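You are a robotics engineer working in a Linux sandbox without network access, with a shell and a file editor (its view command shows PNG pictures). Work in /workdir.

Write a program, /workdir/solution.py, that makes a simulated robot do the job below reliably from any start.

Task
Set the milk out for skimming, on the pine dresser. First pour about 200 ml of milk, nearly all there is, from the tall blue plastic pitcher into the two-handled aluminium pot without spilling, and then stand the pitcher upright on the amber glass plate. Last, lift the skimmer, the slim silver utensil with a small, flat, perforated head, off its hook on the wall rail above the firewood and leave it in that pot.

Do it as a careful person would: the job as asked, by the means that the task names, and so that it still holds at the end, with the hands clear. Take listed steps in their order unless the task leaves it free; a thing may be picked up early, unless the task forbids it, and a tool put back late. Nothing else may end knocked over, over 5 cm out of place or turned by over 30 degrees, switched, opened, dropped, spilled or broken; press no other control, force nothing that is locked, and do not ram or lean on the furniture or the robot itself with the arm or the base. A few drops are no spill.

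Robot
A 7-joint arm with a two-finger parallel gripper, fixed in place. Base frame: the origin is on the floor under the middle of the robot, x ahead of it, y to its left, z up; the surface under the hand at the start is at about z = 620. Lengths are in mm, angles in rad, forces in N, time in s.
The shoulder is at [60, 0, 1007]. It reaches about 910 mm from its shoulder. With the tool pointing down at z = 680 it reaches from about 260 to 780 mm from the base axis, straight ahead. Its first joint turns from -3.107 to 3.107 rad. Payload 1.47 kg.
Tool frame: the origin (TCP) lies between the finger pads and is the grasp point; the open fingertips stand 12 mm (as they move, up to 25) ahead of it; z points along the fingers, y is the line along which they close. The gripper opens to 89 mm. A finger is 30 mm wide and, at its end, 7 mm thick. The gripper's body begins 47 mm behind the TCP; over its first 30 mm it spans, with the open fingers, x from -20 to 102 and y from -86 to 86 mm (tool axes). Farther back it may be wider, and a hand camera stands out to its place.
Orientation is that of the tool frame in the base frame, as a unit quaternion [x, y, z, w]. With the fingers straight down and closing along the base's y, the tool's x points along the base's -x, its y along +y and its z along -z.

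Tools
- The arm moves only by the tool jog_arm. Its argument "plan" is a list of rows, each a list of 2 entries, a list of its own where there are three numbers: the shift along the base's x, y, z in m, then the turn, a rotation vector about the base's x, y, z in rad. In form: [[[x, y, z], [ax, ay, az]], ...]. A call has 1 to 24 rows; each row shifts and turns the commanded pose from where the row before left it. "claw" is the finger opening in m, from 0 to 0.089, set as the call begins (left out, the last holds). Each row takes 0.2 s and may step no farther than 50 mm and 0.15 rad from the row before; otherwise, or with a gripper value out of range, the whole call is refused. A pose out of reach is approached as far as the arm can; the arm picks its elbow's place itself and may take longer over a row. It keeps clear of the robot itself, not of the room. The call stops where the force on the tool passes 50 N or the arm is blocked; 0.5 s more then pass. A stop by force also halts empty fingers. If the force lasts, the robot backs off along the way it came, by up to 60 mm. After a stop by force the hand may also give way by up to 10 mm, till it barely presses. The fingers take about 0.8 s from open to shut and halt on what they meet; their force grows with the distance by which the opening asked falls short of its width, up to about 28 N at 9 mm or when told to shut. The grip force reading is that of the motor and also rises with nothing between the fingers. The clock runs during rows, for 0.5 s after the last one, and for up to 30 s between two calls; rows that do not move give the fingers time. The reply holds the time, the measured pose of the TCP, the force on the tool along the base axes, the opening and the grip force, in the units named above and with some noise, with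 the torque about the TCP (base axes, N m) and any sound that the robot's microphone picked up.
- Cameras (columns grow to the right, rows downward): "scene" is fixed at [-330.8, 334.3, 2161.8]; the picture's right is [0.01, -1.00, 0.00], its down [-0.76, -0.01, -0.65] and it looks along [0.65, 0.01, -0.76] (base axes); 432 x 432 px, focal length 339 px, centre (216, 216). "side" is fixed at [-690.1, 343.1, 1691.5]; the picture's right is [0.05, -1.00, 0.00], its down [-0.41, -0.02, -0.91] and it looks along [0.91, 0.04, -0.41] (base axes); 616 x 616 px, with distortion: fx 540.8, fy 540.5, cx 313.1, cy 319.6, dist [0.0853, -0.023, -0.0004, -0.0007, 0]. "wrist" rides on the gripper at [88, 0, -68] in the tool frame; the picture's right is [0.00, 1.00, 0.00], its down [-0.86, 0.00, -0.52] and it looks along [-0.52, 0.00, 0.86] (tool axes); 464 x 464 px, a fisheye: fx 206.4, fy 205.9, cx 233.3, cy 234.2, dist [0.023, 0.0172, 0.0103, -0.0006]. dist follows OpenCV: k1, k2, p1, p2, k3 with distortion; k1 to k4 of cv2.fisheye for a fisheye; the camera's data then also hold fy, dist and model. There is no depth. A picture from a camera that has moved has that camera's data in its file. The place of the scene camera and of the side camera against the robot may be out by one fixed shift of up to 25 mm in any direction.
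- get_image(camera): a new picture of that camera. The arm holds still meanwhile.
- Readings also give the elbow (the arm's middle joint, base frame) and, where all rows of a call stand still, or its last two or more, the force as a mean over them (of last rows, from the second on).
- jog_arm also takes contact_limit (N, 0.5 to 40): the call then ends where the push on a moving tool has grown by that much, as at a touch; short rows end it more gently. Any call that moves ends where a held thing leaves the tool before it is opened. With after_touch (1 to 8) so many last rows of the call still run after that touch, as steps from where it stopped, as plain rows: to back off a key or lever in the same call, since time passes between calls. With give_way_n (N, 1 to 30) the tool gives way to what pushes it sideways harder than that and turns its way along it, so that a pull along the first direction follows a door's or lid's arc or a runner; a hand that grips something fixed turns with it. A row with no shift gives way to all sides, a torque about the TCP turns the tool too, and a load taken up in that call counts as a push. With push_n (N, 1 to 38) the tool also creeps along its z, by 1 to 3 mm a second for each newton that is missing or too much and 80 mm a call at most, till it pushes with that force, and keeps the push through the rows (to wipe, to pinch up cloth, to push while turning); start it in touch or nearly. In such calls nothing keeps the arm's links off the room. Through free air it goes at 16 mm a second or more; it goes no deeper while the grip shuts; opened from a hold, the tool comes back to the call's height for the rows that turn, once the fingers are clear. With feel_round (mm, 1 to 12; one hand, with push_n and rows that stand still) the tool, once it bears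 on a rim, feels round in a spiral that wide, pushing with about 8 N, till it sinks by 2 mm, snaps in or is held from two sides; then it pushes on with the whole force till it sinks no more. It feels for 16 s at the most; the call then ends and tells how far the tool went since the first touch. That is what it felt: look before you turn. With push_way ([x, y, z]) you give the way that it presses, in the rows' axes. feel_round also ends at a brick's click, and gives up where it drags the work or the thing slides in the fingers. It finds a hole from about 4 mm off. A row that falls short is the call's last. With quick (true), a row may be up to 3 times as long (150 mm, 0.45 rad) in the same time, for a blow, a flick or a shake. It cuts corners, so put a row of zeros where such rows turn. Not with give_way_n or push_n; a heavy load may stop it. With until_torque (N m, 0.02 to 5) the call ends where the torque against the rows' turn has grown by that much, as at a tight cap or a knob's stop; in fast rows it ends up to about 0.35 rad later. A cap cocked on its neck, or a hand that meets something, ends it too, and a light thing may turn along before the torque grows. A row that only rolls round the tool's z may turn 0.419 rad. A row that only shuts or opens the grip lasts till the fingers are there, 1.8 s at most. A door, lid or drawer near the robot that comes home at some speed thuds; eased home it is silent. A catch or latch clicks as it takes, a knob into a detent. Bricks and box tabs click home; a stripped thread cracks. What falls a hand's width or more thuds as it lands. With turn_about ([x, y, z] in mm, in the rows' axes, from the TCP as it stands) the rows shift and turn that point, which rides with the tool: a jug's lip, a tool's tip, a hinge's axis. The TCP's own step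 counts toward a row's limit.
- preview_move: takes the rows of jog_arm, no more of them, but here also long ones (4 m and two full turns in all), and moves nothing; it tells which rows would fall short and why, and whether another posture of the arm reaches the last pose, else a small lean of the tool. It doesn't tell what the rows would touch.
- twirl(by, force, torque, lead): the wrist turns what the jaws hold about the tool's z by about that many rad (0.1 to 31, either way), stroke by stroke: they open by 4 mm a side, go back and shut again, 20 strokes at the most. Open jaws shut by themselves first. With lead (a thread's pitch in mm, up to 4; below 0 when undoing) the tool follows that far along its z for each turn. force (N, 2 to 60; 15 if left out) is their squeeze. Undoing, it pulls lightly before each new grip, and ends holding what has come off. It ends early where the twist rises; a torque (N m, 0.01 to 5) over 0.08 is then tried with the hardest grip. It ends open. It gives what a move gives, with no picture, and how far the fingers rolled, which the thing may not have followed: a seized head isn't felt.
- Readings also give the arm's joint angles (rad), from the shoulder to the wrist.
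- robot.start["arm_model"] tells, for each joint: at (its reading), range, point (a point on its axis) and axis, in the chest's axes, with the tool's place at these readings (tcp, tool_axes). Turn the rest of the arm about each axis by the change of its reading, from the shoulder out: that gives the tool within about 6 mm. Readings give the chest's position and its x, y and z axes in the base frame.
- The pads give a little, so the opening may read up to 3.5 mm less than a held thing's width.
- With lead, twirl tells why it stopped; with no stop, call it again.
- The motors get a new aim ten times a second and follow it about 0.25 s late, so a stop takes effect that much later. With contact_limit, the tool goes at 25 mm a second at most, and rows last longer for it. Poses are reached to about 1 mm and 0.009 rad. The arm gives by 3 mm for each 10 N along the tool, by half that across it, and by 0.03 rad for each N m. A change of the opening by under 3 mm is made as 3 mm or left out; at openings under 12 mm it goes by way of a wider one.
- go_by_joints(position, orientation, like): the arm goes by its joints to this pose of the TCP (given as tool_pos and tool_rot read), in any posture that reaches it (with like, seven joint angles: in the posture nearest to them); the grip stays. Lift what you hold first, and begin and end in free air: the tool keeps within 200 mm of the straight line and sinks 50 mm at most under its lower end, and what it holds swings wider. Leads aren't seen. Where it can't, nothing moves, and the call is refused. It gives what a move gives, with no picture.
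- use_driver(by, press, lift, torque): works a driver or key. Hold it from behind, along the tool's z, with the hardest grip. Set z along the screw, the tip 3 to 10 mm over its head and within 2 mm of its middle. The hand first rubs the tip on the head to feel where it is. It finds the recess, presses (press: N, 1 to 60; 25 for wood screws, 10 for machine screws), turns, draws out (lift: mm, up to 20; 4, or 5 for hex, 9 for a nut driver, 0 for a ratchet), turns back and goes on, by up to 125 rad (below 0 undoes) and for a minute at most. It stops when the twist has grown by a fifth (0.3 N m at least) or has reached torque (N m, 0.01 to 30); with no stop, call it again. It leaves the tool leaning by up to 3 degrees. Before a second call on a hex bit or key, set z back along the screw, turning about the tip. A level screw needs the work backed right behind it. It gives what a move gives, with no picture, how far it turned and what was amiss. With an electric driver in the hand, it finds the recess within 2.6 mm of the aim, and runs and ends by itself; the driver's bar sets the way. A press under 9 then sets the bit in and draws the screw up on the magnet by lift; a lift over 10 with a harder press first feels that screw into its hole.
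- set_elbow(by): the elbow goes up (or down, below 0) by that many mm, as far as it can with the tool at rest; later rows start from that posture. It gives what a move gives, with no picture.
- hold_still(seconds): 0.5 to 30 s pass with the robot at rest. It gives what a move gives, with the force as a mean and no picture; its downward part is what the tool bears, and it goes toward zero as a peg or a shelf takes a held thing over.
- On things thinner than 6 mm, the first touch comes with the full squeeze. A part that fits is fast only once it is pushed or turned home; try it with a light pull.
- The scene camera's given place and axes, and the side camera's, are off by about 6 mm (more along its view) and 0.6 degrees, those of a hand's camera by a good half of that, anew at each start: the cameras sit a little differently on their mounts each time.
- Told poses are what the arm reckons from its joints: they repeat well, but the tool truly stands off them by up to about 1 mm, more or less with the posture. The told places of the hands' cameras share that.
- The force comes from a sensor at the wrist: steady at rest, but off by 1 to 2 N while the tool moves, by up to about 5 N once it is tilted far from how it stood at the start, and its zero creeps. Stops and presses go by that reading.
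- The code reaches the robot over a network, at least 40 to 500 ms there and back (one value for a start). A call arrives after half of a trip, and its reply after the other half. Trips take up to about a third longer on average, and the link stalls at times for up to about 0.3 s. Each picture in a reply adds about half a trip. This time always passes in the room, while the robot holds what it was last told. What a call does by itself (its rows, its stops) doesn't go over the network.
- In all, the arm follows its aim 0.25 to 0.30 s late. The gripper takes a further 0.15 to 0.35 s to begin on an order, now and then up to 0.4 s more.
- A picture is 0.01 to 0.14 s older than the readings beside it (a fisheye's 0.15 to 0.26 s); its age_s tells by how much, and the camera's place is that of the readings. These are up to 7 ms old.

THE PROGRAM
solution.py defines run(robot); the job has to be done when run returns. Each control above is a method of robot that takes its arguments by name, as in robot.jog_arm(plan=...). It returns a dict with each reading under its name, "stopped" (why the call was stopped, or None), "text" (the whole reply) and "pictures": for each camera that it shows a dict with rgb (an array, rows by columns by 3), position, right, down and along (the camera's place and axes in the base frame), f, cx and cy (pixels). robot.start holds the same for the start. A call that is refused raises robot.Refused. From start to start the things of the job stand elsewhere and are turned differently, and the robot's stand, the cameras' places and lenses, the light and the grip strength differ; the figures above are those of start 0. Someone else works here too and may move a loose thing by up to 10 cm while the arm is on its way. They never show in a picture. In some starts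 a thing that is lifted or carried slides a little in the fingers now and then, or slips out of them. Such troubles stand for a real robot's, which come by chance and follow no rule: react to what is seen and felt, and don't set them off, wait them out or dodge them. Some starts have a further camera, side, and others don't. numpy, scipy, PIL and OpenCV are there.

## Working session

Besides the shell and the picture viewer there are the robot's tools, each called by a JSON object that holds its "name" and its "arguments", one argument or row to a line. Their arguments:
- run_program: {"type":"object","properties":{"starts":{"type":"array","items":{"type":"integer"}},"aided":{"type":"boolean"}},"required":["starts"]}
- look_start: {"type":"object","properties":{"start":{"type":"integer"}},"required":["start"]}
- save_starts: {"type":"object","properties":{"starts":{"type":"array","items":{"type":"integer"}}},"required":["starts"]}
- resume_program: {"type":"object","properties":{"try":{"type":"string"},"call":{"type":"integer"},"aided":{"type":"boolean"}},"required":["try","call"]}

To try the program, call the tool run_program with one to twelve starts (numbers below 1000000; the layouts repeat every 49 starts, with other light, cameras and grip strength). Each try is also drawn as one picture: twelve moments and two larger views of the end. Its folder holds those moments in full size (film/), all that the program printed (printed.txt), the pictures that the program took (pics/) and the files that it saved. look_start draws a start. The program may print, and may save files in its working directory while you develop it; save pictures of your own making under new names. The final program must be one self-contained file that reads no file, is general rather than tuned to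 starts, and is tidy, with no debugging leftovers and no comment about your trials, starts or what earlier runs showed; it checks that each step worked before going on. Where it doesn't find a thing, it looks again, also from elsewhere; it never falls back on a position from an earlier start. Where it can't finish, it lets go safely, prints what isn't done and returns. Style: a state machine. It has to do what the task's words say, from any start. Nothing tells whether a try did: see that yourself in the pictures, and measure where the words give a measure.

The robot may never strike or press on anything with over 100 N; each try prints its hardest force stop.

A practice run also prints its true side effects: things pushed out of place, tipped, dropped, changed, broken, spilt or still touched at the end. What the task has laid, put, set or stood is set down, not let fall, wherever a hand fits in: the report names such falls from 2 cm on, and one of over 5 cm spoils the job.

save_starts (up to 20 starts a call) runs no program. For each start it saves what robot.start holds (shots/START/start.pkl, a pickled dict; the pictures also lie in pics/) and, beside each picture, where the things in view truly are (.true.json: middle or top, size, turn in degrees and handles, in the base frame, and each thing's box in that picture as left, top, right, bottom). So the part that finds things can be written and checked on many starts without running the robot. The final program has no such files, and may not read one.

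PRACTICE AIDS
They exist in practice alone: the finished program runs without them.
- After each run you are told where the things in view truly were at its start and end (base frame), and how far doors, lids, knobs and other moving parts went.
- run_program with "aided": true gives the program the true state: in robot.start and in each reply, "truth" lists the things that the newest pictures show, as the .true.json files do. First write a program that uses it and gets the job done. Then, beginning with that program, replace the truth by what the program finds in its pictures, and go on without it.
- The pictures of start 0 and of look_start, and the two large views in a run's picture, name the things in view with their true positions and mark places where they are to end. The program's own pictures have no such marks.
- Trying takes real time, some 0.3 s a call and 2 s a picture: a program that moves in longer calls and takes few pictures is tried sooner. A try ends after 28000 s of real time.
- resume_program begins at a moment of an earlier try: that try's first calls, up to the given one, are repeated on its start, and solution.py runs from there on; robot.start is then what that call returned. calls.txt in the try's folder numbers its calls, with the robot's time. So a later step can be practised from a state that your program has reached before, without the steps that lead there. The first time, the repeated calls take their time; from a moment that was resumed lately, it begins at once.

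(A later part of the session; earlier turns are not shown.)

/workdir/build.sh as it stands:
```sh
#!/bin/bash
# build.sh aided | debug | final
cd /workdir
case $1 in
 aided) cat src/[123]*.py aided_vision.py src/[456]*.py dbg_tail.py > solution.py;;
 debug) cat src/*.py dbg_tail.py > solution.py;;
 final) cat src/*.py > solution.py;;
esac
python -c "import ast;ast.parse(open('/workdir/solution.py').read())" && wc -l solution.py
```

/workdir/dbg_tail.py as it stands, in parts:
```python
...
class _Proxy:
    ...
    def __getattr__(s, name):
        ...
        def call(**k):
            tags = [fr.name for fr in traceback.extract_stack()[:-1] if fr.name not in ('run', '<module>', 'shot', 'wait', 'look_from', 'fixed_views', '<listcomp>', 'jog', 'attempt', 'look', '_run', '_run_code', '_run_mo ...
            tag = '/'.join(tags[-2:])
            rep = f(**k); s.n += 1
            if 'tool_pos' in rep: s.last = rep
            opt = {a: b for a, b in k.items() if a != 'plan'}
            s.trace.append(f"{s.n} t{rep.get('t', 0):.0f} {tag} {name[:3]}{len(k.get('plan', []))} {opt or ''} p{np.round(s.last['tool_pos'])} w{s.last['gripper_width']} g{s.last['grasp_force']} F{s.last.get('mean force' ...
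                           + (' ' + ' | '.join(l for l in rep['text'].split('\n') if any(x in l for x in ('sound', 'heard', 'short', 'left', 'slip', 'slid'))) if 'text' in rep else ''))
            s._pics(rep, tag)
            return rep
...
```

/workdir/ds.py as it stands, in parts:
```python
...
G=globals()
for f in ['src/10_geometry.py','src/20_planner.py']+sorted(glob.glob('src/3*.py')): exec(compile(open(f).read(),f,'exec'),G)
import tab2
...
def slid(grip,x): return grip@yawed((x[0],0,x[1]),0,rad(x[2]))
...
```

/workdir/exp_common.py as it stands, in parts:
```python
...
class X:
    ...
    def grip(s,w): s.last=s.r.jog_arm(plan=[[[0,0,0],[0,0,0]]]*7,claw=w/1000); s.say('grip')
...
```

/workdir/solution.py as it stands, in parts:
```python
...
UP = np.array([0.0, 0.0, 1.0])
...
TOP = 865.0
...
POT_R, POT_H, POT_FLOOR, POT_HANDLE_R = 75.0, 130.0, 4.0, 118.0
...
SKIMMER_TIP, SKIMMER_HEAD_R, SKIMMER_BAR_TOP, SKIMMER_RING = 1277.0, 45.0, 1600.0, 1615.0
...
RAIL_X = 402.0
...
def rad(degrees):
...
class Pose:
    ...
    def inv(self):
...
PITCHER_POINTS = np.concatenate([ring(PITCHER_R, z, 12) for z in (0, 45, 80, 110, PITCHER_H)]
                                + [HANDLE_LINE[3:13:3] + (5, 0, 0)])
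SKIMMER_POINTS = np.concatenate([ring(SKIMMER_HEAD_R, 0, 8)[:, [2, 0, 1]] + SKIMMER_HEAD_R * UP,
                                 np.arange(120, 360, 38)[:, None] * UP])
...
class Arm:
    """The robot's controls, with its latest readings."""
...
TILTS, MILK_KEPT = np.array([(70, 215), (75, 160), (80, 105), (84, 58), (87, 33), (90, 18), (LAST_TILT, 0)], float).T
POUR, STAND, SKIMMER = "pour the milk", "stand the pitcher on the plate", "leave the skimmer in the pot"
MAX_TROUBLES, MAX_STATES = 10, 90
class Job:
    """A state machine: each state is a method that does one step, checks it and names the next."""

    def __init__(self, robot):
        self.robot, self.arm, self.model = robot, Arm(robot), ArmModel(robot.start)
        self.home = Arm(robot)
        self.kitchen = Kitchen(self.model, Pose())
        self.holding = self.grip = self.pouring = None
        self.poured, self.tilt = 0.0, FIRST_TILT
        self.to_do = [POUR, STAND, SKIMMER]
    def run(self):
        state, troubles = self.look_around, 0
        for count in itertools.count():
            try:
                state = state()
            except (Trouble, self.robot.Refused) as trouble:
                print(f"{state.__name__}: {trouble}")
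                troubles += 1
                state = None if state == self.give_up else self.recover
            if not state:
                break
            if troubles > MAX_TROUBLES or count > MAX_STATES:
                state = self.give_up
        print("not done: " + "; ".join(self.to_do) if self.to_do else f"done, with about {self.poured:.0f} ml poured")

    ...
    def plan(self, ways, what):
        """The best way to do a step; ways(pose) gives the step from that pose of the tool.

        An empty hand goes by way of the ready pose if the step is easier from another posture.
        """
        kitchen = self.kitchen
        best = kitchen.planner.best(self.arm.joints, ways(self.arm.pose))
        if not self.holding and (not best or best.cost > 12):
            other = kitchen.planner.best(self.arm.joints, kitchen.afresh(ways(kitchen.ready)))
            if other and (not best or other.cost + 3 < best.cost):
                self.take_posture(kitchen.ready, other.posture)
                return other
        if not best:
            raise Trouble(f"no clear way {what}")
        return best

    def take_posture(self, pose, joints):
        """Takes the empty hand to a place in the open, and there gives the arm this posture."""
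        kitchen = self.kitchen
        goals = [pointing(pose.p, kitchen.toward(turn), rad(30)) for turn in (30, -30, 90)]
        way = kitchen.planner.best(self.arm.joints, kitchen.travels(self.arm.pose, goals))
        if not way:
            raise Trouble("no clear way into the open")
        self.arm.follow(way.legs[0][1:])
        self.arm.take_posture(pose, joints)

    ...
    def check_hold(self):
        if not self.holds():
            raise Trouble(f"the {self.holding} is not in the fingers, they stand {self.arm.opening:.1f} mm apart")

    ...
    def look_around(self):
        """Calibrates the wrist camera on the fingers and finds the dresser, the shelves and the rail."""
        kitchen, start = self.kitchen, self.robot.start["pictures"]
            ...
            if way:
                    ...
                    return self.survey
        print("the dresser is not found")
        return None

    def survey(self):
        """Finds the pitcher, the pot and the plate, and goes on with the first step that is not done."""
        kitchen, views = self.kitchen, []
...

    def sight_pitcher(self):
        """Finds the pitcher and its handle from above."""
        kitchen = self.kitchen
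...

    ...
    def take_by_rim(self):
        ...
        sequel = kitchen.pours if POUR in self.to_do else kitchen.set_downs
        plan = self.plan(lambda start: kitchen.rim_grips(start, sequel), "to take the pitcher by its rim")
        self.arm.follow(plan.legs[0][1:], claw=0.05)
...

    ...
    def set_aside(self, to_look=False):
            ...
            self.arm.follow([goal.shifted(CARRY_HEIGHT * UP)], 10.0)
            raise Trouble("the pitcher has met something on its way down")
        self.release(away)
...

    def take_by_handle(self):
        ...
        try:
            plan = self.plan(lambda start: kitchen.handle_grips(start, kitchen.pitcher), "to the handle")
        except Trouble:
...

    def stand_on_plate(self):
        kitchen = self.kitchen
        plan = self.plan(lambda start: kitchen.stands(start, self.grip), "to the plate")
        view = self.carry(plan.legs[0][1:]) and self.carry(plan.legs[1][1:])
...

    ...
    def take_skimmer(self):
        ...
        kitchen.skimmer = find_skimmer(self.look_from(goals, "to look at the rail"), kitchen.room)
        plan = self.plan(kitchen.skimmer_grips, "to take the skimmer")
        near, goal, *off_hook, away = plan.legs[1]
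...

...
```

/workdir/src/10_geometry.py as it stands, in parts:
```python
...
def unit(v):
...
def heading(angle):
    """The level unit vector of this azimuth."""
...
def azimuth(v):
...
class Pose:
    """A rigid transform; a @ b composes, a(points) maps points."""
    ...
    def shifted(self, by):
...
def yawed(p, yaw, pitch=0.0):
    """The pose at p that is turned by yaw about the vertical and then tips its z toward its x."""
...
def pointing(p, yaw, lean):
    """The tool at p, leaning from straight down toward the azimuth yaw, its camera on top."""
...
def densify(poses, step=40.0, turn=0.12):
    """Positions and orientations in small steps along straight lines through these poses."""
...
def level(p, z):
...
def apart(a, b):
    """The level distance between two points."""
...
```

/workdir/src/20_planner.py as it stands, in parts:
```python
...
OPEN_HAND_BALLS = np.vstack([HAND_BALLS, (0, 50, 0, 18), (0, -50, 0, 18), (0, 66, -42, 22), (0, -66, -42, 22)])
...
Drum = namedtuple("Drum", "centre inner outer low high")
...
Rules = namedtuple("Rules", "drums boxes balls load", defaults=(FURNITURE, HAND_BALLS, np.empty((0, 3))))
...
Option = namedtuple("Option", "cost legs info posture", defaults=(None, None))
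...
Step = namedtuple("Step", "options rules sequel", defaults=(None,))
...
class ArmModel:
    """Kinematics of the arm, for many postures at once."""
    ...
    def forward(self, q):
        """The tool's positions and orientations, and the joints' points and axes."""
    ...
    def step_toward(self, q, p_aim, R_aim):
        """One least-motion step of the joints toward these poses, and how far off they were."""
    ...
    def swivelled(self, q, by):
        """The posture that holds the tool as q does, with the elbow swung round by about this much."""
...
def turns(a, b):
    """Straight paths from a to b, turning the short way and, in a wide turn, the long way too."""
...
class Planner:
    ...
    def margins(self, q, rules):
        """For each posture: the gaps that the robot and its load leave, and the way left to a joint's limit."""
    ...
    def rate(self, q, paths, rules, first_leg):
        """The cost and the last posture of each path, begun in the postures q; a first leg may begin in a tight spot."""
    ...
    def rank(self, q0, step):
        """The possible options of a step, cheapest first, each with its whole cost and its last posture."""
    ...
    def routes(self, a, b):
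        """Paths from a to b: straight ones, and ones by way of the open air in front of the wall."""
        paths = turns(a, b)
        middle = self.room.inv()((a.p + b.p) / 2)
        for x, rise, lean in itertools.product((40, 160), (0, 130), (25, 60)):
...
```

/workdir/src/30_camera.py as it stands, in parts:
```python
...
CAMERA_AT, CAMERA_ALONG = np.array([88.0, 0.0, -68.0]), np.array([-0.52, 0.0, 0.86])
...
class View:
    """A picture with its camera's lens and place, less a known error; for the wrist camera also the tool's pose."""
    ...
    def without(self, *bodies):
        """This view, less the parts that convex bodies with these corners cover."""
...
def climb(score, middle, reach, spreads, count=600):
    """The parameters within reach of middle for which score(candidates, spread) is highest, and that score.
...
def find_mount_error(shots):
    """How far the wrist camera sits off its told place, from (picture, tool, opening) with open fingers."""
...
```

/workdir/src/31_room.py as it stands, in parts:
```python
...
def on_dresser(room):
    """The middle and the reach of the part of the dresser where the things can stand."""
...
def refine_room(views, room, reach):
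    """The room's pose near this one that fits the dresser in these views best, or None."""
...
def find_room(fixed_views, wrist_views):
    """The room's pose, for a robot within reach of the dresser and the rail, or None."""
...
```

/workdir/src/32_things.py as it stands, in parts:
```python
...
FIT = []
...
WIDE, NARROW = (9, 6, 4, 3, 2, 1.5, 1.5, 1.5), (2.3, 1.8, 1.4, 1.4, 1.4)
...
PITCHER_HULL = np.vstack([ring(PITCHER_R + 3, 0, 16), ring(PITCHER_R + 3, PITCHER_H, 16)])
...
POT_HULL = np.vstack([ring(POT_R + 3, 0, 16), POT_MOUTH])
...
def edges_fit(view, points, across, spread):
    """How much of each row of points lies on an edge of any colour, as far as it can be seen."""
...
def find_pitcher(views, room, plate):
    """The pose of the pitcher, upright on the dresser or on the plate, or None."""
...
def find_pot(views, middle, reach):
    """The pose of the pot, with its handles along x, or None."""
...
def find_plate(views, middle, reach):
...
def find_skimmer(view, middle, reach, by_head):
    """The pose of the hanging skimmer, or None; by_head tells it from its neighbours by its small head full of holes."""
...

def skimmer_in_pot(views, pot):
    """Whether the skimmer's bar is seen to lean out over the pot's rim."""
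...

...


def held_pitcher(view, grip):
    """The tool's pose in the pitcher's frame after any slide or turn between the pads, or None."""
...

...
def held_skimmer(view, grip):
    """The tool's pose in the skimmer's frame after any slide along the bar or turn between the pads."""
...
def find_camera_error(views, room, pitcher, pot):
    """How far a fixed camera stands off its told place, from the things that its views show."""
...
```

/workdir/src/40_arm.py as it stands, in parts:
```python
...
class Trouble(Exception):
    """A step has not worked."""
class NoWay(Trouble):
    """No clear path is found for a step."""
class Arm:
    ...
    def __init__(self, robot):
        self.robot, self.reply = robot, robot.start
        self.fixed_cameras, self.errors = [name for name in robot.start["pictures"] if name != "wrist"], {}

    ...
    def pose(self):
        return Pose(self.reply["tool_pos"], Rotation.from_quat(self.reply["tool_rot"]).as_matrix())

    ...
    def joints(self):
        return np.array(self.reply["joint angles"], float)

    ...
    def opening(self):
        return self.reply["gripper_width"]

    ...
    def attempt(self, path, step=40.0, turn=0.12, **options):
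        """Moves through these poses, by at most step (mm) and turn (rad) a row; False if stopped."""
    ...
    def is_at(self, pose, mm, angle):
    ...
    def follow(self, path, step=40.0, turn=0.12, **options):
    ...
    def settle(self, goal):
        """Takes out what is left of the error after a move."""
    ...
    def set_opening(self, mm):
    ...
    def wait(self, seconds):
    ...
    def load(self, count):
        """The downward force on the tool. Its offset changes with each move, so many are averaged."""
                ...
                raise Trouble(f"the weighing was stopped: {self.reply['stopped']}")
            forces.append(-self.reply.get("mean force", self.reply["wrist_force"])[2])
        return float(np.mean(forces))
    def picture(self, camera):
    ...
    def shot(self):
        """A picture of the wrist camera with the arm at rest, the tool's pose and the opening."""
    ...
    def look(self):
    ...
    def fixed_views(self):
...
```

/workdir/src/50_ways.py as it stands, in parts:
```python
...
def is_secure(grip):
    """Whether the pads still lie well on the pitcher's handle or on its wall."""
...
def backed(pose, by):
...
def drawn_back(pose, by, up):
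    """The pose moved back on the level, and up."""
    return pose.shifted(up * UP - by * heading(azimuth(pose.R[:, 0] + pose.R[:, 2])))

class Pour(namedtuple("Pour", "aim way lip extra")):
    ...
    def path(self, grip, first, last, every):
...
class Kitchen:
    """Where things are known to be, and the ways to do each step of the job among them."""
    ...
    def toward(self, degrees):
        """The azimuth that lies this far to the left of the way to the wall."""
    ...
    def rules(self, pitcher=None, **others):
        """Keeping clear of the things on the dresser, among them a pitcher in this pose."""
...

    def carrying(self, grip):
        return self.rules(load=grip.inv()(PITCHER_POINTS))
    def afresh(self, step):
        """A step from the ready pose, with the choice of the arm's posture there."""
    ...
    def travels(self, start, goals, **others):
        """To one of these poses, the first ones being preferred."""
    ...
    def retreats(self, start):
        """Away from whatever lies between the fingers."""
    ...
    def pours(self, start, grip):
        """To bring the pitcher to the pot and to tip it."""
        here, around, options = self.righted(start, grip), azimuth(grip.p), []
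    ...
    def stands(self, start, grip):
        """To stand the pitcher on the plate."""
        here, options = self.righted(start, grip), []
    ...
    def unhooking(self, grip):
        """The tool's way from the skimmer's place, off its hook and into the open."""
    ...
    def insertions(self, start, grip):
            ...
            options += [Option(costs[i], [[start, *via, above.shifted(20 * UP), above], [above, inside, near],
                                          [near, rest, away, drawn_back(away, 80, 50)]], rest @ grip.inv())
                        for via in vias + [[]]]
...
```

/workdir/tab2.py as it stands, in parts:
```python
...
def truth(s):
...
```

```bash
cd /workdir && sed -i 's/heading(azimuth(pose.R\[:, 0\] + pose.R\[:, 2\]))/heading(azimuth(pose.R[:, 2]))/' src/50_ways.py && cat > src/60_job.py <<'E'


# ---------------------------------------------------------------- the job

MILK_ML, NEWTON_PER_ML = 200.0, 0.0101
WEIGH_TILT, BRIM_TILT, FIRST_TILT, LAST_TILT = 55.0, 64.0, 81.0, 98.0
# About how much milk (ml) stays in the pitcher at a tilt (degrees).
TILTS, MILK_KEPT = np.array([(70, 215), (75, 160), (80, 105), (84, 58), (87, 33), (90, 18), (LAST_TILT, 0)], float).T
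POUR, STAND, SKIMMER = "pour the milk", "stand the pitcher on the plate", "leave the skimmer in the pot"
MAX_FAILURES, MAX_STATES = 6, 150


class Job:
    """A state machine: each state is a method that does one step, checks it and names the next."""

    def __init__(self, robot):
        self.robot, self.arm, self.home = robot, Arm(robot), Arm(robot)
        self.kitchen = Kitchen(ArmModel(robot.start))
        self.planner = self.kitchen.planner
        self.holding = self.grip = self.pouring = self.off_hook = self.full_load = None
        self.poured, self.tilt = 0.0, FIRST_TILT
        self.to_do = [POUR, STAND, SKIMMER]

    def run(self):
        state, failures = self.look_around, Counter()
        for _ in range(MAX_STATES):
            self.planner.whim = 2.0 * failures[state]
            try:
                state = state()
            except (Trouble, self.robot.Refused) as trouble:
                print(f"{state.__name__}: {trouble}")
                failures[state] += 1
                state = self.recover if failures[state] < MAX_FAILURES else None
            if not state:
                break
        self.let_go()
        print("not done: " + "; ".join(self.to_do) if self.to_do else "done", f"(about {self.poured:.0f} ml poured)")

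    # ---- moving and looking

    def plan(self, ways, what):
        """The best way to do a step; ways(pose) gives the step from that pose of the tool.

        An empty hand goes by way of the ready pose if the step is easier from another posture.
        """
        kitchen = self.kitchen
        best = self.planner.best(self.arm.joints, ways(self.arm.pose))
        if not self.holding and (not best or best.cost > 12):
            other = self.planner.best(self.arm.joints, kitchen.afresh(ways(kitchen.ready)))
            if other and (not best or other.cost + 3 < best.cost):
                self.take_posture(kitchen.ready, other.posture)
                return other
        if not best:
            raise NoWay(f"no clear way {what}")
        return best

    def take_posture(self, pose, joints):
        """Takes the empty hand to a place in the open, and there gives the arm this posture."""
        goals = [pointing(pose.p, self.kitchen.toward(turn), rad(30)) for turn in (30, -30, 90)]
        way = self.planner.best(self.arm.joints, self.kitchen.travels(self.arm.pose, goals))
        if not way:
            raise NoWay("no clear way into the open")
        self.arm.follow(way.legs[0][1:])
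        self.arm.take_posture(pose, joints)

    def views_from(self, viewpoints):
        """A view from each viewpoint that the empty hand can reach; a viewpoint is a choice of poses."""
        for poses in viewpoints:
            try:
                way = self.plan(partial(self.kitchen.travels, goals=poses), "to look")
            except NoWay:
                continue
            self.arm.follow(way.legs[0][1:], claw=0.089)
            yield self.arm.look()

    def views_down_at(self, place, heights):
        """Views from above this place, as nearly as the shelves allow."""
        room = self.kitchen.room
        spot = room(np.minimum(room.inv()(place), (180, np.inf, np.inf)))
        hands = [pointing((0, 0, 0), azimuth(spot - self.kitchen.model.shoulder) + rad(turn), rad(lean))
                 for turn, lean in itertools.product((0, -35, 35, -70), (32, 45))]
        return self.views_from([hand.shifted(level(spot, TOP + height) - hand(CAMERA_AT)) for hand in hands]
                               for height in heights)

    def pot_has_moved(self, views):
        """Whether these views show the pot only elsewhere than it was; its place is then taken as it is seen."""
        known = self.kitchen.pot
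        seen = [pot for view in views if (pot := find_pot([view], Pose(known.p), (115, 115)))]
        if not seen or any(apart(pot.p, known.p) < 10 for pot in seen):
            return False
        self.kitchen.pot = seen[0]
        return True

    def check_pot(self, views):
        if self.pot_has_moved(views):
            raise Trouble("the pot is not where it was")

    # ---- holding

    def grasp(self, thing, grip, goal):
        self.arm.follow([goal], 10.0, contact_limit=6)
        self.arm.settle(goal)
        self.arm.set_opening(0)
        self.holding, self.grip = thing, grip
        self.check_hold()

    def holds(self):
        return 9.0 < self.arm.opening < 24.0 if self.holding == "skimmer" else 1.5 < self.arm.opening < 15.0

    def check_hold(self):
        if not self.holds():
            raise Trouble(f"the {self.holding} is not in the fingers, they stand {self.arm.opening:.1f} mm apart")

    def release(self, *away):
        self.arm.set_opening(40)
        self.holding = self.pouring = None
        if away:
            self.arm.follow(away, 12.0)

    def has_slid(self, view):
        """Whether the held thing has moved in the fingers; the grip is then taken as it is seen."""
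        self.check_hold()
        if self.holding == "pitcher":
            seen, points, least = held_pitcher(view, self.grip), PITCHER_POINTS, 10
        else:
            seen, points, least = held_skimmer(view, self.grip), SKIMMER_POINTS, 18
        if not seen:
            raise Trouble(f"the {self.holding} is not seen in the fingers")
        shift = np.linalg.norm(seen.inv()(points) - self.grip.inv()(points), axis=1).max()
        if shift < least:
            return False
        print(f"the {self.holding} has slid in the fingers by up to {shift:.0f} mm")
        self.grip = seen
        if self.holding == "pitcher" and not is_secure(seen):
            raise Trouble("the pitcher is about to slip out")
        return True

    def carry(self, path, stretch):
        """Takes the held thing along the path and looks at it after each stretch; False once it has slid."""
        for goal in path:
            if self.arm.is_at(goal, 3.0, 0.03):
                continue
            p, R = densify([self.arm.pose, goal], stretch, stretch / 160)
            for pose in map(Pose, p[1:], R[1:]):
                self.arm.follow([pose], 22.0)
                if self.has_slid(self.arm.look()):
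                    return False
        return True

    def lower(self, goal, early):
        """Lowers the held thing toward the pose goal till it touches; False if that is more than early (mm) too soon."""
        self.arm.follow([goal.shifted((early + 6) * UP)], 12.0, 0.06)
        untouched = self.arm.attempt([goal.shifted(-14 * UP)], 2.5, contact_limit=2.5)
        self.check_hold()
        if untouched:
            raise Trouble(f"the {self.holding} has found nothing to rest on")
        return self.arm.pose.p[2] - goal.p[2] < early

    def set_down(self, leg, early):
        _, goal, away = leg
        pitcher = goal @ self.grip.inv()
        if not self.lower(goal, early):
            self.kitchen.obstacles.append(Drum(pitcher.p, -100, 30, TOP, TOP + early))
            raise Trouble("the pitcher has met something on its way down")
        self.kitchen.pitcher = pitcher
        self.release(away)

    def tip(self, tilt, every=4.0, **options):
        """Tips the pitcher to this tilt, by so many degrees a row, or back."""
        now = math.degrees(math.acos(min(1.0, (self.arm.pose @ self.grip.inv()).R[2, 2])))
        self.arm.follow(self.pouring.path(self.grip, now, tilt, every)[1:], 20.0, 0.08, **options)
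        if tilt == 0:
            self.pouring = None

    # ---- states: getting to know the place

    def look_around(self):
        """Calibrates the wrist camera on the fingers and finds the dresser, the shelves and the rail."""
        kitchen, arm, home, pictures = self.kitchen, self.arm, self.home, self.robot.start["pictures"]
        shots = [(pictures["wrist"], home.pose, home.opening)]
        for turn in (0, 55, 110, -55):
            ways = [Option(0, [path]) for path in turns(arm.pose, pointing(home.pose.p, rad(turn), rad(35)))]
            if way := self.planner.best(arm.joints, Step(ways, [Rules([], ())])):
                arm.follow(way.legs[0][1:], claw=0.089)
                shots.append(arm.shot())
            if len(shots) < 3:
                continue
            error = arm.errors["wrist"] = find_mount_error(shots)
            room = find_room([View(pictures[name]) for name in arm.fixed_cameras],
                             [View(picture, error, tool, opening) for picture, tool, opening in shots])
            if room:
                self.planner.room = room
                for _, joints in self.planner.rank(arm.joints, kitchen.travels(arm.pose, [kitchen.ready]))[:1]:
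                    kitchen.postures = [kitchen.model.swivelled(joints, by) for by in (0.0, 0.8, 1.5)]
                    return self.survey
        raise Trouble("the dresser is not found")

    def survey(self):
        """Finds the pitcher, the pot and the plate, and goes on with the first step that is not done."""
        kitchen, views = self.kitchen, []
        viewpoints = ([pointing(kitchen.room((x, y, 1200)), kitchen.toward(turn), rad(lean))
                       for turn, lean in ((20, 32), (45, 32), (70, 32), (0, 32), (45, 45))]
                      for x, y in ((10, 260), (90, 130), (40, 420), (110, 300), (0, 60)))
        for view in self.views_from(viewpoints):
            views.append(view)
            if len(views) > 1 and self.take_stock(views):
                break
        else:
            raise Trouble("the pot, the plate and the upright pitcher are not all seen")
        if POUR in self.to_do:
            return self.take_by_rim
        on_plate = apart(kitchen.pitcher.p, kitchen.plate) < 22
        self.to_do = [SKIMMER] if on_plate else [STAND, SKIMMER]
        return self.take_skimmer if on_plate else self.take_by_handle

    def take_stock(self, views):
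        """Notes where these views show the things, if they show them all; the fixed cameras are calibrated on them."""
        kitchen, arm = self.kitchen, self.arm
        room = refine_room(views, kitchen.room, 35.0)
        pitcher, pot = room and find_pitcher(views, room, kitchen.plate), room and find_pot(views, *on_dresser(room))
        if not (pitcher and pot):
            return False
        plate = find_plate([view.without(pitcher(PITCHER_HULL), pot(POT_HULL)) for view in views], *on_dresser(room))
        if plate is None:
            return False
        self.planner.room, kitchen.pitcher, kitchen.pot, kitchen.plate = room, pitcher, pot, plate
        for name in arm.fixed_cameras:
            if name not in arm.errors:
                pictures = self.robot.start["pictures"][name], arm.picture(name)
                arm.errors[name] = find_camera_error([View(picture) for picture in pictures], room, pitcher, pot)
        return True

    def sight_pitcher(self):
        """Finds the pitcher and its handle from above."""
        kitchen = self.kitchen
        for view in self.views_down_at(kitchen.pitcher.p, (390, 440)):
            if seen := find_pitcher([view], kitchen.room, kitchen.plate):
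                moved, kitchen.pitcher = apart(seen.p, kitchen.pitcher.p), seen
                if moved > 30:
                    break
                return
        raise Trouble("the pitcher is not seen where it was")

    def take_pitcher(self, plan, opening):
        """Goes up to the pitcher, sees that it is still there, and grips it."""
        kitchen = self.kitchen
        self.arm.follow(plan.legs[0][1:], claw=opening / 1000)
        view = self.arm.look()
        seen = find_pitcher([view], kitchen.room, kitchen.plate)
        if not seen or apart(seen.p, kitchen.pitcher.p) > 9:
            kitchen.pitcher = seen or kitchen.pitcher
            raise Trouble("the pitcher is not seen where it was")
        self.check_pot([view.without(seen(PITCHER_HULL))])
        self.grasp("pitcher", plan.info, plan.legs[1][1])

    # ---- states: the milk

    def take_by_rim(self):
        kitchen, to_pour = self.kitchen, POUR in self.to_do
        self.sight_pitcher()
        ways = partial(kitchen.rim_grips, sequel=kitchen.pours if to_pour else kitchen.set_downs)
        self.take_pitcher(self.plan(ways, "to take the pitcher by its rim"), 50)
        return self.bring_to_pot if to_pour else self.set_aside

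    def bring_to_pot(self):
        """Brings the pitcher over the pot, tipped but not yet running, and weighs it there."""
        if self.pouring:
            self.tip(0)
        plan = self.plan(partial(self.kitchen.pours, grip=self.grip), "to pour")
        if not self.carry(plan.legs[0][1:], 80.0):
            return self.bring_to_pot
        self.check_pot(self.arm.fixed_views())
        self.pouring = plan.info
        for tilt in (20, 40, WEIGH_TILT):
            self.tip(tilt)
            if self.has_slid(self.arm.look()):
                return self.bring_to_pot
        self.full_load = self.arm.load(30) + self.poured * NEWTON_PER_ML
        return self.pour

    def pour(self):
        """Pours one portion, weighs what has gone, and picks the tilt for the next."""
        if self.has_slid(self.arm.look()):
            return self.bring_to_pot
        self.check_pot(self.arm.fixed_views())
        self.tip(BRIM_TILT)
        self.tip(self.tilt, 0.6)
        self.arm.wait(4.0)
        self.tip(WEIGH_TILT)
        self.check_hold()
        self.poured = (self.full_load - self.arm.load(24)) / NEWTON_PER_ML
        print(f"{self.poured:.0f} ml poured at a tilt of {self.tilt:.0f} degrees")
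        if self.poured > MILK_ML - 12 or self.tilt >= LAST_TILT:
            self.to_do.remove(POUR)
            return self.set_aside
        keep = np.interp(self.tilt, TILTS, MILK_KEPT) - 0.9 * (MILK_ML - self.poured)
        self.tilt = min(self.tilt + 7, np.interp(keep, MILK_KEPT[::-1], TILTS[::-1]))
        return self.pour

    # ---- states: the pitcher

    def set_aside(self):
        """Stands the pitcher on the open dresser, turned so that its handle can be taken."""
        if self.pouring:
            self.has_slid(self.arm.look())
            self.tip(0)
            self.has_slid(self.arm.look())
        plan = self.plan(partial(self.kitchen.set_downs, grip=self.grip), "to set the pitcher aside")
        if not self.carry(plan.legs[0][1:], 80.0):
            return self.set_aside
        self.set_down(plan.legs[1], 14)
        return self.take_by_handle

    def take_by_handle(self):
        self.sight_pitcher()
        try:
            plan = self.plan(partial(self.kitchen.handle_grips, pitcher=self.kitchen.pitcher), "to the handle")
        except NoWay:
            return self.take_by_rim
        self.take_pitcher(plan, 45)
        return self.stand_on_plate

    def stand_on_plate(self):
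        kitchen = self.kitchen
        plan = self.plan(partial(kitchen.stands, grip=self.grip), "to the plate")
        if not self.carry(plan.legs[0][1:], 45.0):
            return self.stand_on_plate
        view = self.arm.look().without((self.arm.pose @ self.grip.inv())(PITCHER_HULL), kitchen.pot(POT_HULL))
        plate = find_plate([view], Pose(kitchen.plate), (115, 115))
        if plate is not None and apart(plate, kitchen.plate) > 18:
            kitchen.plate = plate
            raise Trouble("the plate is not where it was")
        self.set_down(plan.legs[1], 12)
        return self.survey

    # ---- states: the skimmer

    def sight_skimmer(self):
        """Finds the skimmer among the things on the rail."""
        kitchen, room = self.kitchen, self.kitchen.room
        viewpoints = ([pointing(room((x, y, z)), kitchen.toward(-10), rad(lean)) for lean in (100, 88, 76)]
                      for x, y, z in ((170, -470, 1440), (130, -350, 1420), (150, -600, 1420), (210, -520, 1460)))
        for view in self.views_from(viewpoints):
            ahead = room @ Pose((RAIL_X, room.inv()(view.at)[1], SKIMMER_TIP))
            if seen := find_skimmer(view, ahead, (4, 260), by_head=True):
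                kitchen.skimmer = seen
                return
        raise Trouble("the skimmer is not seen on the rail")

    def take_skimmer(self):
        kitchen = self.kitchen
        self.take_posture(self.home.pose, self.home.joints)
        self.sight_skimmer()
        plan = self.plan(kitchen.skimmer_grips, "to take the skimmer")
        approach = kitchen.skimmer.inv() @ plan.legs[1][1]
        for standoff, step in ((70, 30.0), (20, 12.0)):
            self.arm.follow([backed(kitchen.skimmer @ approach, standoff)], step, claw=0.06)
            seen = find_skimmer(self.arm.look(), kitchen.skimmer, (14, 14), by_head=False)
            if not seen:
                raise Trouble("the skimmer is not seen ahead of the fingers")
            kitchen.skimmer = seen
        self.off_hook = kitchen.unhooking(approach)
        self.grasp("skimmer", plan.info, self.off_hook[0])
        return self.unhook

    def unhook(self):
        if not self.arm.attempt(self.off_hook[1:], 6.0, 0.04, contact_limit=6):
            self.hang_back()
            raise Trouble("the skimmer has not come freely off its hook")
        self.has_slid(self.arm.look())
        return self.bring_skimmer

    def bring_skimmer(self):
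        """Takes the skimmer over the pot, lowers it till it leans on the rim, and lets go."""
        kitchen = self.kitchen
        plan = self.plan(partial(kitchen.insertions, grip=self.grip), "to the pot")
        if not self.carry(plan.legs[0][1:], 300.0) or self.pot_has_moved(self.arm.fixed_views()):
            return self.bring_skimmer
        (_, inside, _), (_, rest, *away) = plan.legs[1:]
        self.arm.follow([inside], 15.0, 0.06, contact_limit=4)
        if not self.lower(rest, 22):
            raise Trouble("the skimmer has not come down on the pot's floor")
        bar = heading(azimuth(plan.info.R[:, 2]))
        kitchen.obstacles += [Drum(kitchen.pot.p + out * bar, -100, 45, TOP, TOP + 95 + out) for out in (60, 115, 170)]
        self.release()
        self.arm.attempt(away, 12.0)
        return self.check_skimmer

    def check_skimmer(self):
        for view in self.views_down_at(self.kitchen.pot.p, (500, 580, 440)):
            pot = find_pot([view], Pose(self.kitchen.pot.p), (115, 115))
            if pot and skimmer_in_pot(view, pot):
                self.to_do.remove(SKIMMER)
                return None
        print("the skimmer is not seen in the pot")
        return None

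    # ---- states: when a step has not worked

    def recover(self):
        """Gets what is held into safety, or backs away if the fingers are empty, to look at everything again."""
        if not (self.holding and self.holds()):
            self.release()
            if way := self.planner.best(self.arm.joints, self.kitchen.retreats(self.arm.pose)):
                self.arm.attempt(way.legs[0][1:], 12.0, contact_limit=8)
            return self.survey if self.kitchen.postures else self.look_around
        if self.holding == "pitcher":
            return self.put_down
        lowest = (self.arm.pose @ self.grip.inv())(SKIMMER_POINTS)[:, 2].min()
        self.arm.attempt([self.arm.pose.shifted(max(0.0, TOP + POT_H + 25 - lowest) * UP)], 10.0, contact_limit=8)
        self.pot_has_moved(self.arm.fixed_views())
        return self.bring_skimmer

    def put_down(self):
        """Stands the pitcher on the dresser close by, by touch."""
        if self.pouring:
            self.tip(0, contact_limit=8)
        plan = self.plan(partial(self.kitchen.set_downs, grip=self.grip, for_handle=False), "to put the pitcher down")
        self.arm.follow(plan.legs[0][1:], 15.0, 0.08)
        self.set_down(plan.legs[1], 30)
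        return self.survey

    def hang_back(self):
        """Takes the skimmer back onto its hook, the way it came off."""
        distances = [np.linalg.norm(pose.p - self.arm.pose.p) for pose in self.off_hook]
        way_back = self.off_hook[int(np.argmin(distances))::-1]
        if min(distances) > 50:
            ways = partial(self.kitchen.travels, goals=way_back[:1], load=self.grip.inv()(SKIMMER_POINTS))
            self.arm.follow(self.plan(ways, "back to the rail").legs[0][1:], 22.0)
        self.arm.attempt(way_back, 6.0, 0.04, contact_limit=8)
        self.release(backed(self.arm.pose, 70))

    def let_go(self):
        """Leaves what is still held in a safe place, or failing that where it comes to rest below."""
        with suppress(Trouble, self.robot.Refused):
            if self.holding and self.holds():
                (self.put_down if self.holding == "pitcher" else self.hang_back)()
        if self.holding:
            self.arm.attempt([Pose(level(self.arm.pose.p, TOP), self.arm.pose.R)], 4.0, contact_limit=3)
            self.release()


def run(robot):
    Job(robot).run()
E
python - <<'E'
p='/workdir/src/32_things.py'; s=open(p).read()
a=s.index('def skimmer_in_pot'); b=s.index('def held_pitcher')
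s=s[:a]+'''def skimmer_in_pot(view, pot):
    """Whether the skimmer's bar is seen to lean out over the pot's rim."""
    def score(guesses, spread):
        out, lean = heading(guesses[:, :1]), guesses[:, 1:, None]
        along = np.sin(lean) * out + np.cos(lean) * UP
        line = pot.p + 62 * out + POT_H * UP + np.linspace(-40, 135, 24)[:, None] * along
        across = unit(np.cross(line - view.at, along))
        return np.minimum(*(edges_fit(view, line + half * across, across, spread) for half in (9, -9)))

    FIT[:] = climb(score, rad([0, 46]), rad([180, 6]), NARROW)
    return FIT[1] > 0.45


'''+s[b:]
open(p,'w').write(s)
E
sed -n 1,40p tab2.py
```

```text
import pickle,json,glob,os,numpy as np
from mont import *
def truth(s):
    T={}
    for f in glob.glob(f'/workdir/shots/{s}/pics/*.true.json'):
        for t in json.load(open(f))['things']: T[t['name']]=t
    return T
def room(s):
    T=truth(s); k=T['skimmer']; a=np.radians(k['yaw']+90)
    R=np.array([[np.cos(a),-np.sin(a)],[np.sin(a),np.cos(a)]])
    return np.array(k['centre'][:2]),a,R
if __name__=='__main__':
  for s in range(49):
    T=truth(s);o,a,R=room(s)
    f=lambda p:(R.T@(np.array(p[:2])-o)).round().astype(int).tolist()
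    w=lambda y:int((y-np.degrees(a)+180)%360-180)
    P=T['water pitcher'];B=T['milk boiler'];A=T['amber plate']
    sh=np.array([60,0])
    print(s,'rob',f([60,0]),int(-np.degrees(a)),'pit',f(P['centre']),w(P['yaw']),'pot',f(B['centre']),w(B['yaw']),'plate',f(A['centre']),w(A['yaw']),'r',[int(np.linalg.norm(np.array(t['centre'][:2])-sh)) for t in (P,B,A)], 'h-rel',int((P['yaw']-np.degrees(np.arctan2(P['centre'][1],P['centre'][0]-60))+180)%360-180))
```

```bash
cd /workdir && python - <<'E'
p='src/60_job.py'; s=open(p).read()
s=s.replace("self.pouring = self.off_hook = self.full_load","self.pouring = self.twist = self.full_load")
s=s.replace('''        self.off_hook = kitchen.unhooking(approach)
        self.grasp("skimmer", plan.info, self.off_hook[0])
''','''        self.twist = approach @ plan.info.inv()
        self.grasp("skimmer", plan.info, kitchen.skimmer @ approach)
''')
s=s.replace("self.arm.attempt(self.off_hook[1:], 6.0","self.arm.attempt(self.kitchen.unhooking(self.twist @ self.grip)[1:], 6.0")
s=s.replace('''        distances = [np.linalg.norm(pose.p - self.arm.pose.p) for pose in self.off_hook]
        way_back = self.off_hook[int(np.argmin(distances))::-1]
''','''        off_hook = self.kitchen.unhooking(self.twist @ self.grip)
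        distances = [np.linalg.norm(pose.p - self.arm.pose.p) for pose in off_hook]
        way_back = off_hook[int(np.argmin(distances))::-1]
''')
open(p,'w').write(s)
E
cat > mock.py <<'E'
"""Kinematic stand-in for the robot with a tiny world: mock.py [mode] layouts...  modes: plain, move (things shifted), events"""
import sys,time,io,contextlib,glob,os
os.environ['OMP_NUM_THREADS']='1'
G=globals()
for f in sorted(glob.glob('src/*.py')): exec(compile(open(f).read(),f,'exec'),G)
import tab2
from mont import load
np.set_printoptions(precision=2,suppress=True,linewidth=170)
class View:
    def __init__(s,pic,err=None,tool=None,w=None): s.tool=tool; s.at=tool and tool(CAMERA_AT)
    def without(s,*a): return s
W=None
N=lambda mm:np.r_[W.rng.normal(size=2)*mm,0]
find_mount_error=lambda s:np.zeros(3); find_camera_error=lambda *a:np.zeros(3)
find_room=lambda a,b:W.room@yawed(N(8),W.rng.normal()*.01); refine_room=lambda *a:W.room@yawed(N(2),0)
find_pitcher=lambda *a:W.pitcher.shifted(N(1.5)); find_pot=lambda *a:W.pot.shifted(N(1.5)); find_plate=lambda *a:W.plate+N(2)
find_skimmer=lambda *a,**k:W.skimmer; skimmer_in_pot=lambda v,p:apart(W.skimmer((0,0,45)),W.pot.p)<60
held_pitcher=lambda v,g:W.grip if W.slid else g
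held_skimmer=held_pitcher
class Mock:
    class Refused(Exception): pass
    def __init__(s,n,mode):
        s.rng=np.random.default_rng(n); T=tab2.truth(n%49); s.mode=mode
        s.start=load(n%49); s.m=ArmModel(s.start); s.q=np.array(s.m.at)[None]; s.w=89; s.calls=0; s.pics=0; s.out=[]
        k=T['skimmer']; s.room=yawed((*k['centre'][:2],0),rad(k['yaw']+90))@Pose((-402,520,0)); s.skimmer=s.room@Pose((402,-520,SKIMMER_TIP))
        t=T['water pitcher']; h=rad(t['yaw']); s.pitcher=yawed(level(t['centre'],TOP)-17*heading(h),h)
        t=T['milk boiler']; s.pot=yawed(level(t['centre'],TOP),rad(t['yaw'])); s.plate=level(T['amber plate']['centre'],TOP)
        s.held=s.grip=None; s.slid=False; s.milk=s.rng.uniform(195,260); s.fill=s.milk; s.when=s.rng.integers(8,220) if mode=='events' else -1
        if mode=='move': s.move()
    def move(s):
        what=s.rng.choice(['pitcher','pot','plate'] if s.held!='pitcher' else ['pot','plate'])
        for _ in range(200):
            d=s.rng.uniform(50,100)*heading(s.rng.uniform(0,6.28)); P={'pitcher':s.pitcher.p,'pot':s.pot.p,'plate':s.plate}; R={'pitcher':70,'pot':100,'plate':108}
            new=P[what]+d; x,y,_=s.room.inv()(new); r={'pitcher':55,'pot':78,'plate':108}[what]
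            if r<x<463-r and y>r and all(apart(new,P[o])>R[o]+R[what] for o in P if o!=what) and apart(s.pitcher.p,s.plate)>60:
                setattr(s,what,new if what=='plate' else getattr(s,what).shifted(d)); s.out.append(f'<{what} to {x:.0f},{y:.0f}>'); return
    @property
    def pose(s): p,R,_,_=s.m.forward(s.q); return Pose(p[0],R[0])
    def rep(s,**k):
        P=s.pose; s.calls+=1
        if s.calls==s.when: s.move()
        return {'tool_pos':P.p,'tool_rot':Rotation.from_matrix(P.R).as_quat(),'joint angles':s.q[0],'gripper_width':s.w,'stopped':None,'wrist_force':[0,0,-s.milk*.0101+s.rng.normal()*.22],**k}
    def jog_arm(s,plan,claw=None,contact_limit=None):
        P=s.pose
        if claw==0:
            s.w=0; s.slid=False
            for what,w in(('pitcher',6),('skimmer',18)):
                g=getattr(s,what).inv()@P
                if np.linalg.norm(g.p[:2])<(100 if w==6 else 20) and 0<g.p[2]<(140 if w==6 else 330): s.held,s.grip,s.w=what,g,w
        elif claw:
            s.w=claw*1000
            if s.held=='pitcher': s.drop()
            s.held=None
        p,R=P.p[None],P.R[None]
        for d,w in plan:
            assert np.linalg.norm(d)<=.05 and np.linalg.norm(w)<=.15
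            for _ in range(3):
                p=p+np.array(d)*1000/3; R=Rotation.from_rotvec(np.array(w)/3).as_matrix()@R
                for _ in range(2): s.q,off=s.m.step_toward(s.q,p,R)
            if s.held:
                setattr(s,s.held,s.pose@s.grip.inv())
                if s.held=='pitcher':
                    tilt=np.degrees(np.arccos(min(1,s.pitcher.R[2,2]))); s.milk=min(s.milk,np.interp(tilt,[60,*TILTS],[400,*MILK_KEPT])); low=s.pitcher(PITCHER_POINTS)[:,2].min()
                else: low=s.skimmer(SKIMMER_POINTS)[:,2].min()
                if contact_limit and d[2]<0 and low<TOP+(4 if s.held=='skimmer' or apart(s.pitcher.p,s.plate)<60 else 0): return s.rep(stopped='touch')
                if s.mode=='events' and np.linalg.norm(d)>.008 and s.rng.random()<.025:
                    s.slid=True; s.out.append('<slide>'); s.grip=s.grip.shifted(s.rng.uniform(4,12)*UP)@yawed((0,0,0),0,rad(s.rng.uniform(-8,3)))
                    if s.held=='pitcher' and s.grip.p[2]>138 and tilt<20: s.drop(); s.held=None; s.w=0; s.out.append('<slip>'); return s.rep(stopped='left')
        return s.rep()
    def drop(s): s.pitcher=yawed(level(s.pitcher.p,TOP+5*(apart(s.pitcher.p,s.plate)<60)),azimuth(s.pitcher.R[:,0]))
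    def go_by_joints(s,like,**k): s.out.append(f'[J{np.abs(s.q-like).max():.1f}]'); s.q=np.array([like]); return s.rep()
    def hold_still(s,seconds): return s.rep()
    def get_image(s,camera): s.pics+=1; return {'pictures':{camera:None}}
class J(Job):
    def __init__(s,r): Job.__init__(s,r); s.out=r.out
    def plan(s,ways,what):
        try: c=Job.plan(s,ways,what)
        except Trouble as e: s.out.append('FAIL('+what+')'); raise
        if 'look' not in what or c.cost>3: s.out.append(f'{what.split()[-1][:4]} {c.cost:.0f}'+(f' L{np.degrees(np.arccos(c.info.R[2,2])):.0f}' if what=='to the pot' else ''))
        return c
def one(a):
    global W
    n,mode=a; t0=time.time(); W=Mock(n,mode); j=J(W); o=io.StringIO()
    with contextlib.redirect_stdout(o): j.run()
    tr=[l[:70] for l in o.getvalue().split('\n') if ': ' in l and 'no clear' not in l]
    return f"{n} {' '.join(j.out)} {time.time()-t0:.0f}s p{W.pics} ml{W.fill-W.milk:.0f} {tr or ''}"
if __name__=='__main__':
    import multiprocessing as mp
    with mp.Pool(2) as p:
        for l in p.imap(one,[(int(x),sys.argv[1]) for x in sys.argv[2:] or range(49)]): print(l,flush=True)
E
python mock.py plain 0 1 13 20
```

```text
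0 rim 5 pour 1 asid 8 hand 8 plat 3 [J2.2] skim 19 pot 6 L20 FAIL(to look) FAIL(to look) FAIL(to look) 21s p49 ml200 ['not done: leave the skimmer in the pot (about 197 ml poured)']
1 rim 10 pour 4 asid 7 hand 8 plat 4 [J1.9] skim 7 pot 1 L34 8s p53 ml192 
13 rim 6 pour 1 asid 5 hand 5 plat 2 [J3.4] skim 13 pot 5 L34 13s p53 ml194 
20 rim 5 pour 0 asid 3 hand 6 plat 2 [J3.0] skim 8 pot 1 L34 5s p49 ml198 
```

```bash
cd /workdir && cat > t2.py <<'E'
import mock,sys
from mock import *
n=int(sys.argv[1]); mock.W=W=Mock(n,'plain'); j=J(W)
class Stop(Exception): pass
def cs(): raise Stop
j.check_skimmer=cs
try: j.run()
except Stop: pass
k=j.kitchen; P=j.arm.pose; print(W.out,k.room.inv()(P.p),k.room.R.T@P.R[:,2],j.arm.joints,k.model.limits.T)
r=k.rules(k.pitcher,balls=OPEN_HAND_BALLS)
print('start',j.planner.margins(j.arm.joints[None],r))
for up in (50,100,150,200,250):
    c,q=j.planner.rate(j.arm.joints[None],[[P,P.shifted(up*UP)]],r,True); print(up,c,q,j.planner.margins(q,r))
E
python t2.py 0
```

```text
137 ml poured at a tilt of 81 degrees
197 ml poured at a tilt of 87 degrees
['rim 5', 'pour 1', 'asid 8', 'hand 8', 'plat 3', '[J2.2]', 'skim 19', 'pot 6 L20'] [ 146.05 -114.37 1069.92] [0.21 0.8  0.56] [ 2.28 -0.61 -2.19  2.34  1.24  1.89 -2.5 ] [[-3.05 -2.02 -3.05 -0.05 -3.05 -1.66 -3.05]
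 [ 3.05  2.06  3.05  3.16  3.05  3.11  3.05]]
start [[ -27.24 1000.      0.56]]
50 [2010.75] [[ 2.18 -0.45 -2.08  2.36  1.36  1.98 -2.41]] [[ -27.24 1000.      0.65]]
100 [2010.75] [[ 2.18 -0.45 -2.08  2.36  1.36  1.98 -2.41]] [[ -27.24 1000.      0.65]]
150 [7.17] [[ 1.87  0.05 -1.85  2.36  1.77  2.34 -2.12]] [[  37.73 1000.      0.76]]
200 [8.79] [[ 1.96  0.29 -2.01  2.36  2.07  2.5  -1.87]] [[  51.46 1000.      0.6 ]]
250 [2008.92] [[ 2.17 -0.43 -2.06  2.36  1.38  1.99 -2.4 ]] [[ -23.73 1000.      0.66]]
```

```bash
cd /workdir && python - <<'E'
p='src/60_job.py'; s=open(p).read()
s=s.replace('''        bar = heading(azimuth(plan.info.R[:, 2]))
        kitchen.obstacles += [Drum(kitchen.pot.p + out * bar, -100, 45, TOP, TOP + 95 + out) for out in (60, 115, 170)]
''','''        kitchen.note_skimmer(azimuth(plan.info.R[:, 2]))
''')
open(p,'w').write(s)
p='src/50_ways.py'; s=open(p).read()
s=s.replace("drawn_back(away, 80, 50)","drawn_back(away, 115, 50)")
s=s.replace('''    def carrying(self, grip):''','''    def note_skimmer(self, way):
        """From now on the skimmer's bar leans out of the pot toward this azimuth."""
        self.obstacles += [Drum(self.pot.p + out * heading(way), -100, 32, TOP + out + 25, TOP + out + 95)
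                           for out in (70, 120, 170)]

    def carrying(self, grip):''')
open(p,'w').write(s)
p='src/20_planner.py'; s=open(p).read()
s=s.replace('''        paths = turns(a, b)
        middle =''','''        paths = turns(a, b) + [[a, *path] for path in turns(a.shifted(150 * UP), b)]
        middle =''').replace("straight ones, and ones by way of the open air in front of the wall","straight ones, ones that rise first, and ones by way of the open air in front of the wall")
open(p,'w').write(s)
E
python mock.py plain > m1.txt; cat m1.txt
```

```text
0 rim 5 pour 1 asid 8 hand 8 plat 3 [J2.2] skim 19 pot 6 L20 look 5 23s p50 ml200 
1 rim 10 pour 4 asid 7 hand 8 plat 4 [J1.9] skim 7 pot 1 L34 10s p53 ml192 
2 rim 6 pour 1 asid 3 hand 6 plat 1 [J3.3] skim 21 pot 10 L34 20s p53 ml201 
3 rim 7 pour 3 asid 4 hand 3 plat 0 [J2.4] [J1.6] skim 10 pot 3 L34 10s p60 ml189 
4 rim 7 pour 3 asid 3 hand 6 plat 0 [J1.9] skim 11 pot 3 L34 8s p49 ml192 
5 rim 6 pour 1 asid 4 hand 3 plat 0 [J2.2] skim 11 pot 0 L42 6s p61 ml191 
6 rim 7 pour 2 asid 3 hand 10 plat 5 [J3.2] skim 7 pot 1 L34 5s p56 ml198 
7 rim 5 pour 1 asid 4 hand 6 plat 2 [J3.3] skim 8 pot 1 L34 5s p56 ml196 
8 rim 6 pour 2 asid 3 hand 7 plat 3 [J2.0] skim 12 pot 4 L27 8s p49 ml206 
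9 rim 5 pour 0 asid 3 hand 7 plat 2 [J1.8] skim 8 pot 1 L34 5s p51 ml183 
10 rim 5 pour 0 asid 3 [J1.1] hand 2 plat 0 [J2.6] skim 11 pot 3 L20 6s p51 ml201 
11 rim 5 pour 0 asid 2 hand 7 plat 1 [J1.9] skim 15 pot 4 L34 10s p51 ml197 
12 rim 5 pour 0 asid 9 hand 8 plat 2 [J2.2] skim 18 pot 4 L34 17s p54 ml205 
13 rim 6 pour 1 asid 5 hand 5 plat 2 [J3.4] skim 13 pot 5 L34 10s p53 ml194 
14 rim 6 pour 1 asid 3 hand 7 plat 3 [J2.3] skim 11 pot 2 L27 8s p47 ml197 
15 rim 5 pour 0 asid 2 [J1.9] hand 2 plat 0 [J2.5] skim 9 pot 3 L34 7s p53 ml201 
16 rim 5 pour 0 asid 3 hand 7 plat 2 look 5 [J2.1] skim 11 pot 3 L20 6s p56 ml199 
17 look 7 [J0.8] rim 5 pour 0 asid 8 hand 6 plat 2 [J2.3] skim 18 pot 5 L20 look 9 15s p48 ml189 
18 rim 5 pour 1 asid 2 hand 3 plat 0 [J2.3] skim 13 pot 4 L34 7s p52 ml191 
19 rim 5 pour 0 asid 3 hand 6 plat 2 [J3.3] skim 10 pot 3 L34 6s p57 ml205 
20 rim 5 pour 0 asid 3 hand 6 plat 2 [J3.0] skim 8 pot 1 L34 7s p49 ml198 
21 rim 5 pour 0 asid 3 [J1.6] hand 2 plat 0 [J2.5] skim 10 pot 1 L34 6s p56 ml198 
22 rim 8 pour 3 asid 2 hand 3 plat 0 [J2.7] skim 4 pot 0 L42 9s p57 ml198 
23 rim 5 pour 0 asid 2 [J1.3] hand 2 plat 0 [J2.8] skim 12 pot 2 L27 7s p49 ml193 
24 rim 5 pour 0 asid 3 hand 5 plat 2 [J4.0] skim 8 pot 1 L34 5s p47 ml188 
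25 rim 5 pour 1 asid 6 hand 3 plat 1 [J2.4] skim 12 pot 4 L34 5s p63 ml199 
26 rim 5 pour 0 asid 2 hand 2 plat 0 [J2.8] skim 9 pot 1 L34 11s p54 ml210 
27 look 4 rim 5 pour 1 asid 11 hand 10 plat 6 [J1.9] skim 16 pot 2 L27 look 6 16s p48 ml194 
28 rim 5 pour 0 asid 8 hand 3 plat 0 [J3.3] skim 8 pot 1 L34 6s p60 ml200 
29 rim 6 pour 2 asid 3 [J1.5] hand 2 plat 0 [J2.5] skim 12 pot 3 L34 8s p57 ml198 
30 rim 7 pour 2 asid 3 hand 6 plat 2 [J2.0] skim 14 pot 4 L34 6s p51 ml201 
31 rim 5 pour 0 asid 2 hand 2 plat 0 [J2.9] skim 8 pot 1 L34 6s p49 ml197 
32 rim 5 pour 0 asid 4 hand 5 plat 1 [J2.2] skim 11 pot 4 L34 9s p57 ml191 
33 rim 5 pour 0 asid 4 hand 6 plat 2 [J3.3] skim 13 pot 4 L34 7s p55 ml196 
34 rim 5 pour 0 asid 4 hand 3 plat 1 [J3.1] skim 9 pot 1 L34 11s p57 ml195 
35 look 3 rim 5 pour 0 asid 6 [J0.9] hand 6 plat 1 [J2.3] skim 19 pot 5 L20 FAIL(to look) look 6 15s p51 ml189 
36 rim 5 pour 1 asid 2 hand 6 plat 1 [J3.8] skim 13 pot 4 L34 8s p55 ml195 
37 rim 6 pour 1 asid 3 hand 4 plat 1 [J2.9] skim 10 pot 3 L20 5s p47 ml188 
38 rim 5 pour 0 asid 2 [J1.2] hand 2 plat 0 [J2.4] skim 8 pot 1 L34 5s p57 ml189 
39 rim 6 pour 2 asid 4 hand 8 plat 5 look 5 [J3.1] [J0.2] skim 18 pot 9 L20 14s p55 ml197 
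40 rim 5 pour 0 asid 3 [J1.1] hand 3 plat 0 [J2.7] skim 10 pot 3 L20 5s p46 ml186 
41 rim 5 pour 0 asid 3 [J2.9] hand 2 plat 0 [J2.4] skim 8 pot 1 L34 6s p55 ml204 
42 rim 5 pour 0 asid 3 hand 7 plat 1 [J2.1] skim 12 pot 4 L34 6s p51 ml200 
43 rim 5 pour 0 asid 3 hand 8 plat 2 [J1.1] [J2.6] skim 11 pot 4 L34 6s p52 ml201 
44 rim 5 pour 0 asid 3 [J1.2] hand 2 plat 0 [J2.5] skim 11 pot 3 L27 6s p53 ml189 
45 rim 6 pour 2 asid 3 hand 9 plat 4 look 5 [J3.2] skim 11 pot 6 L27 5s p48 ml194 
46 rim 5 pour 1 asid 3 hand 2 plat 0 [J3.0] skim 11 pot 4 L20 look 3 6s p49 ml192 
47 rim 5 pour 0 asid 2 hand 3 plat 0 [J2.8] skim 7 pot 1 L34 5s p49 ml195 
48 rim 5 pour 1 asid 10 [J0.2] hand 10 plat 5 [J1.7] skim 18 pot 4 L34 14s p56 ml200 
```

```bash
cd /workdir && sed -i "s/'look_from', 'fixed_views'/'picture', 'views_from', 'fixed_views'/" dbg_tail.py && ./build.sh debug && (nohup python mock.py events $(seq 0 48) > m2.txt 2>&1 &)
```

```text
1501 solution.py
```

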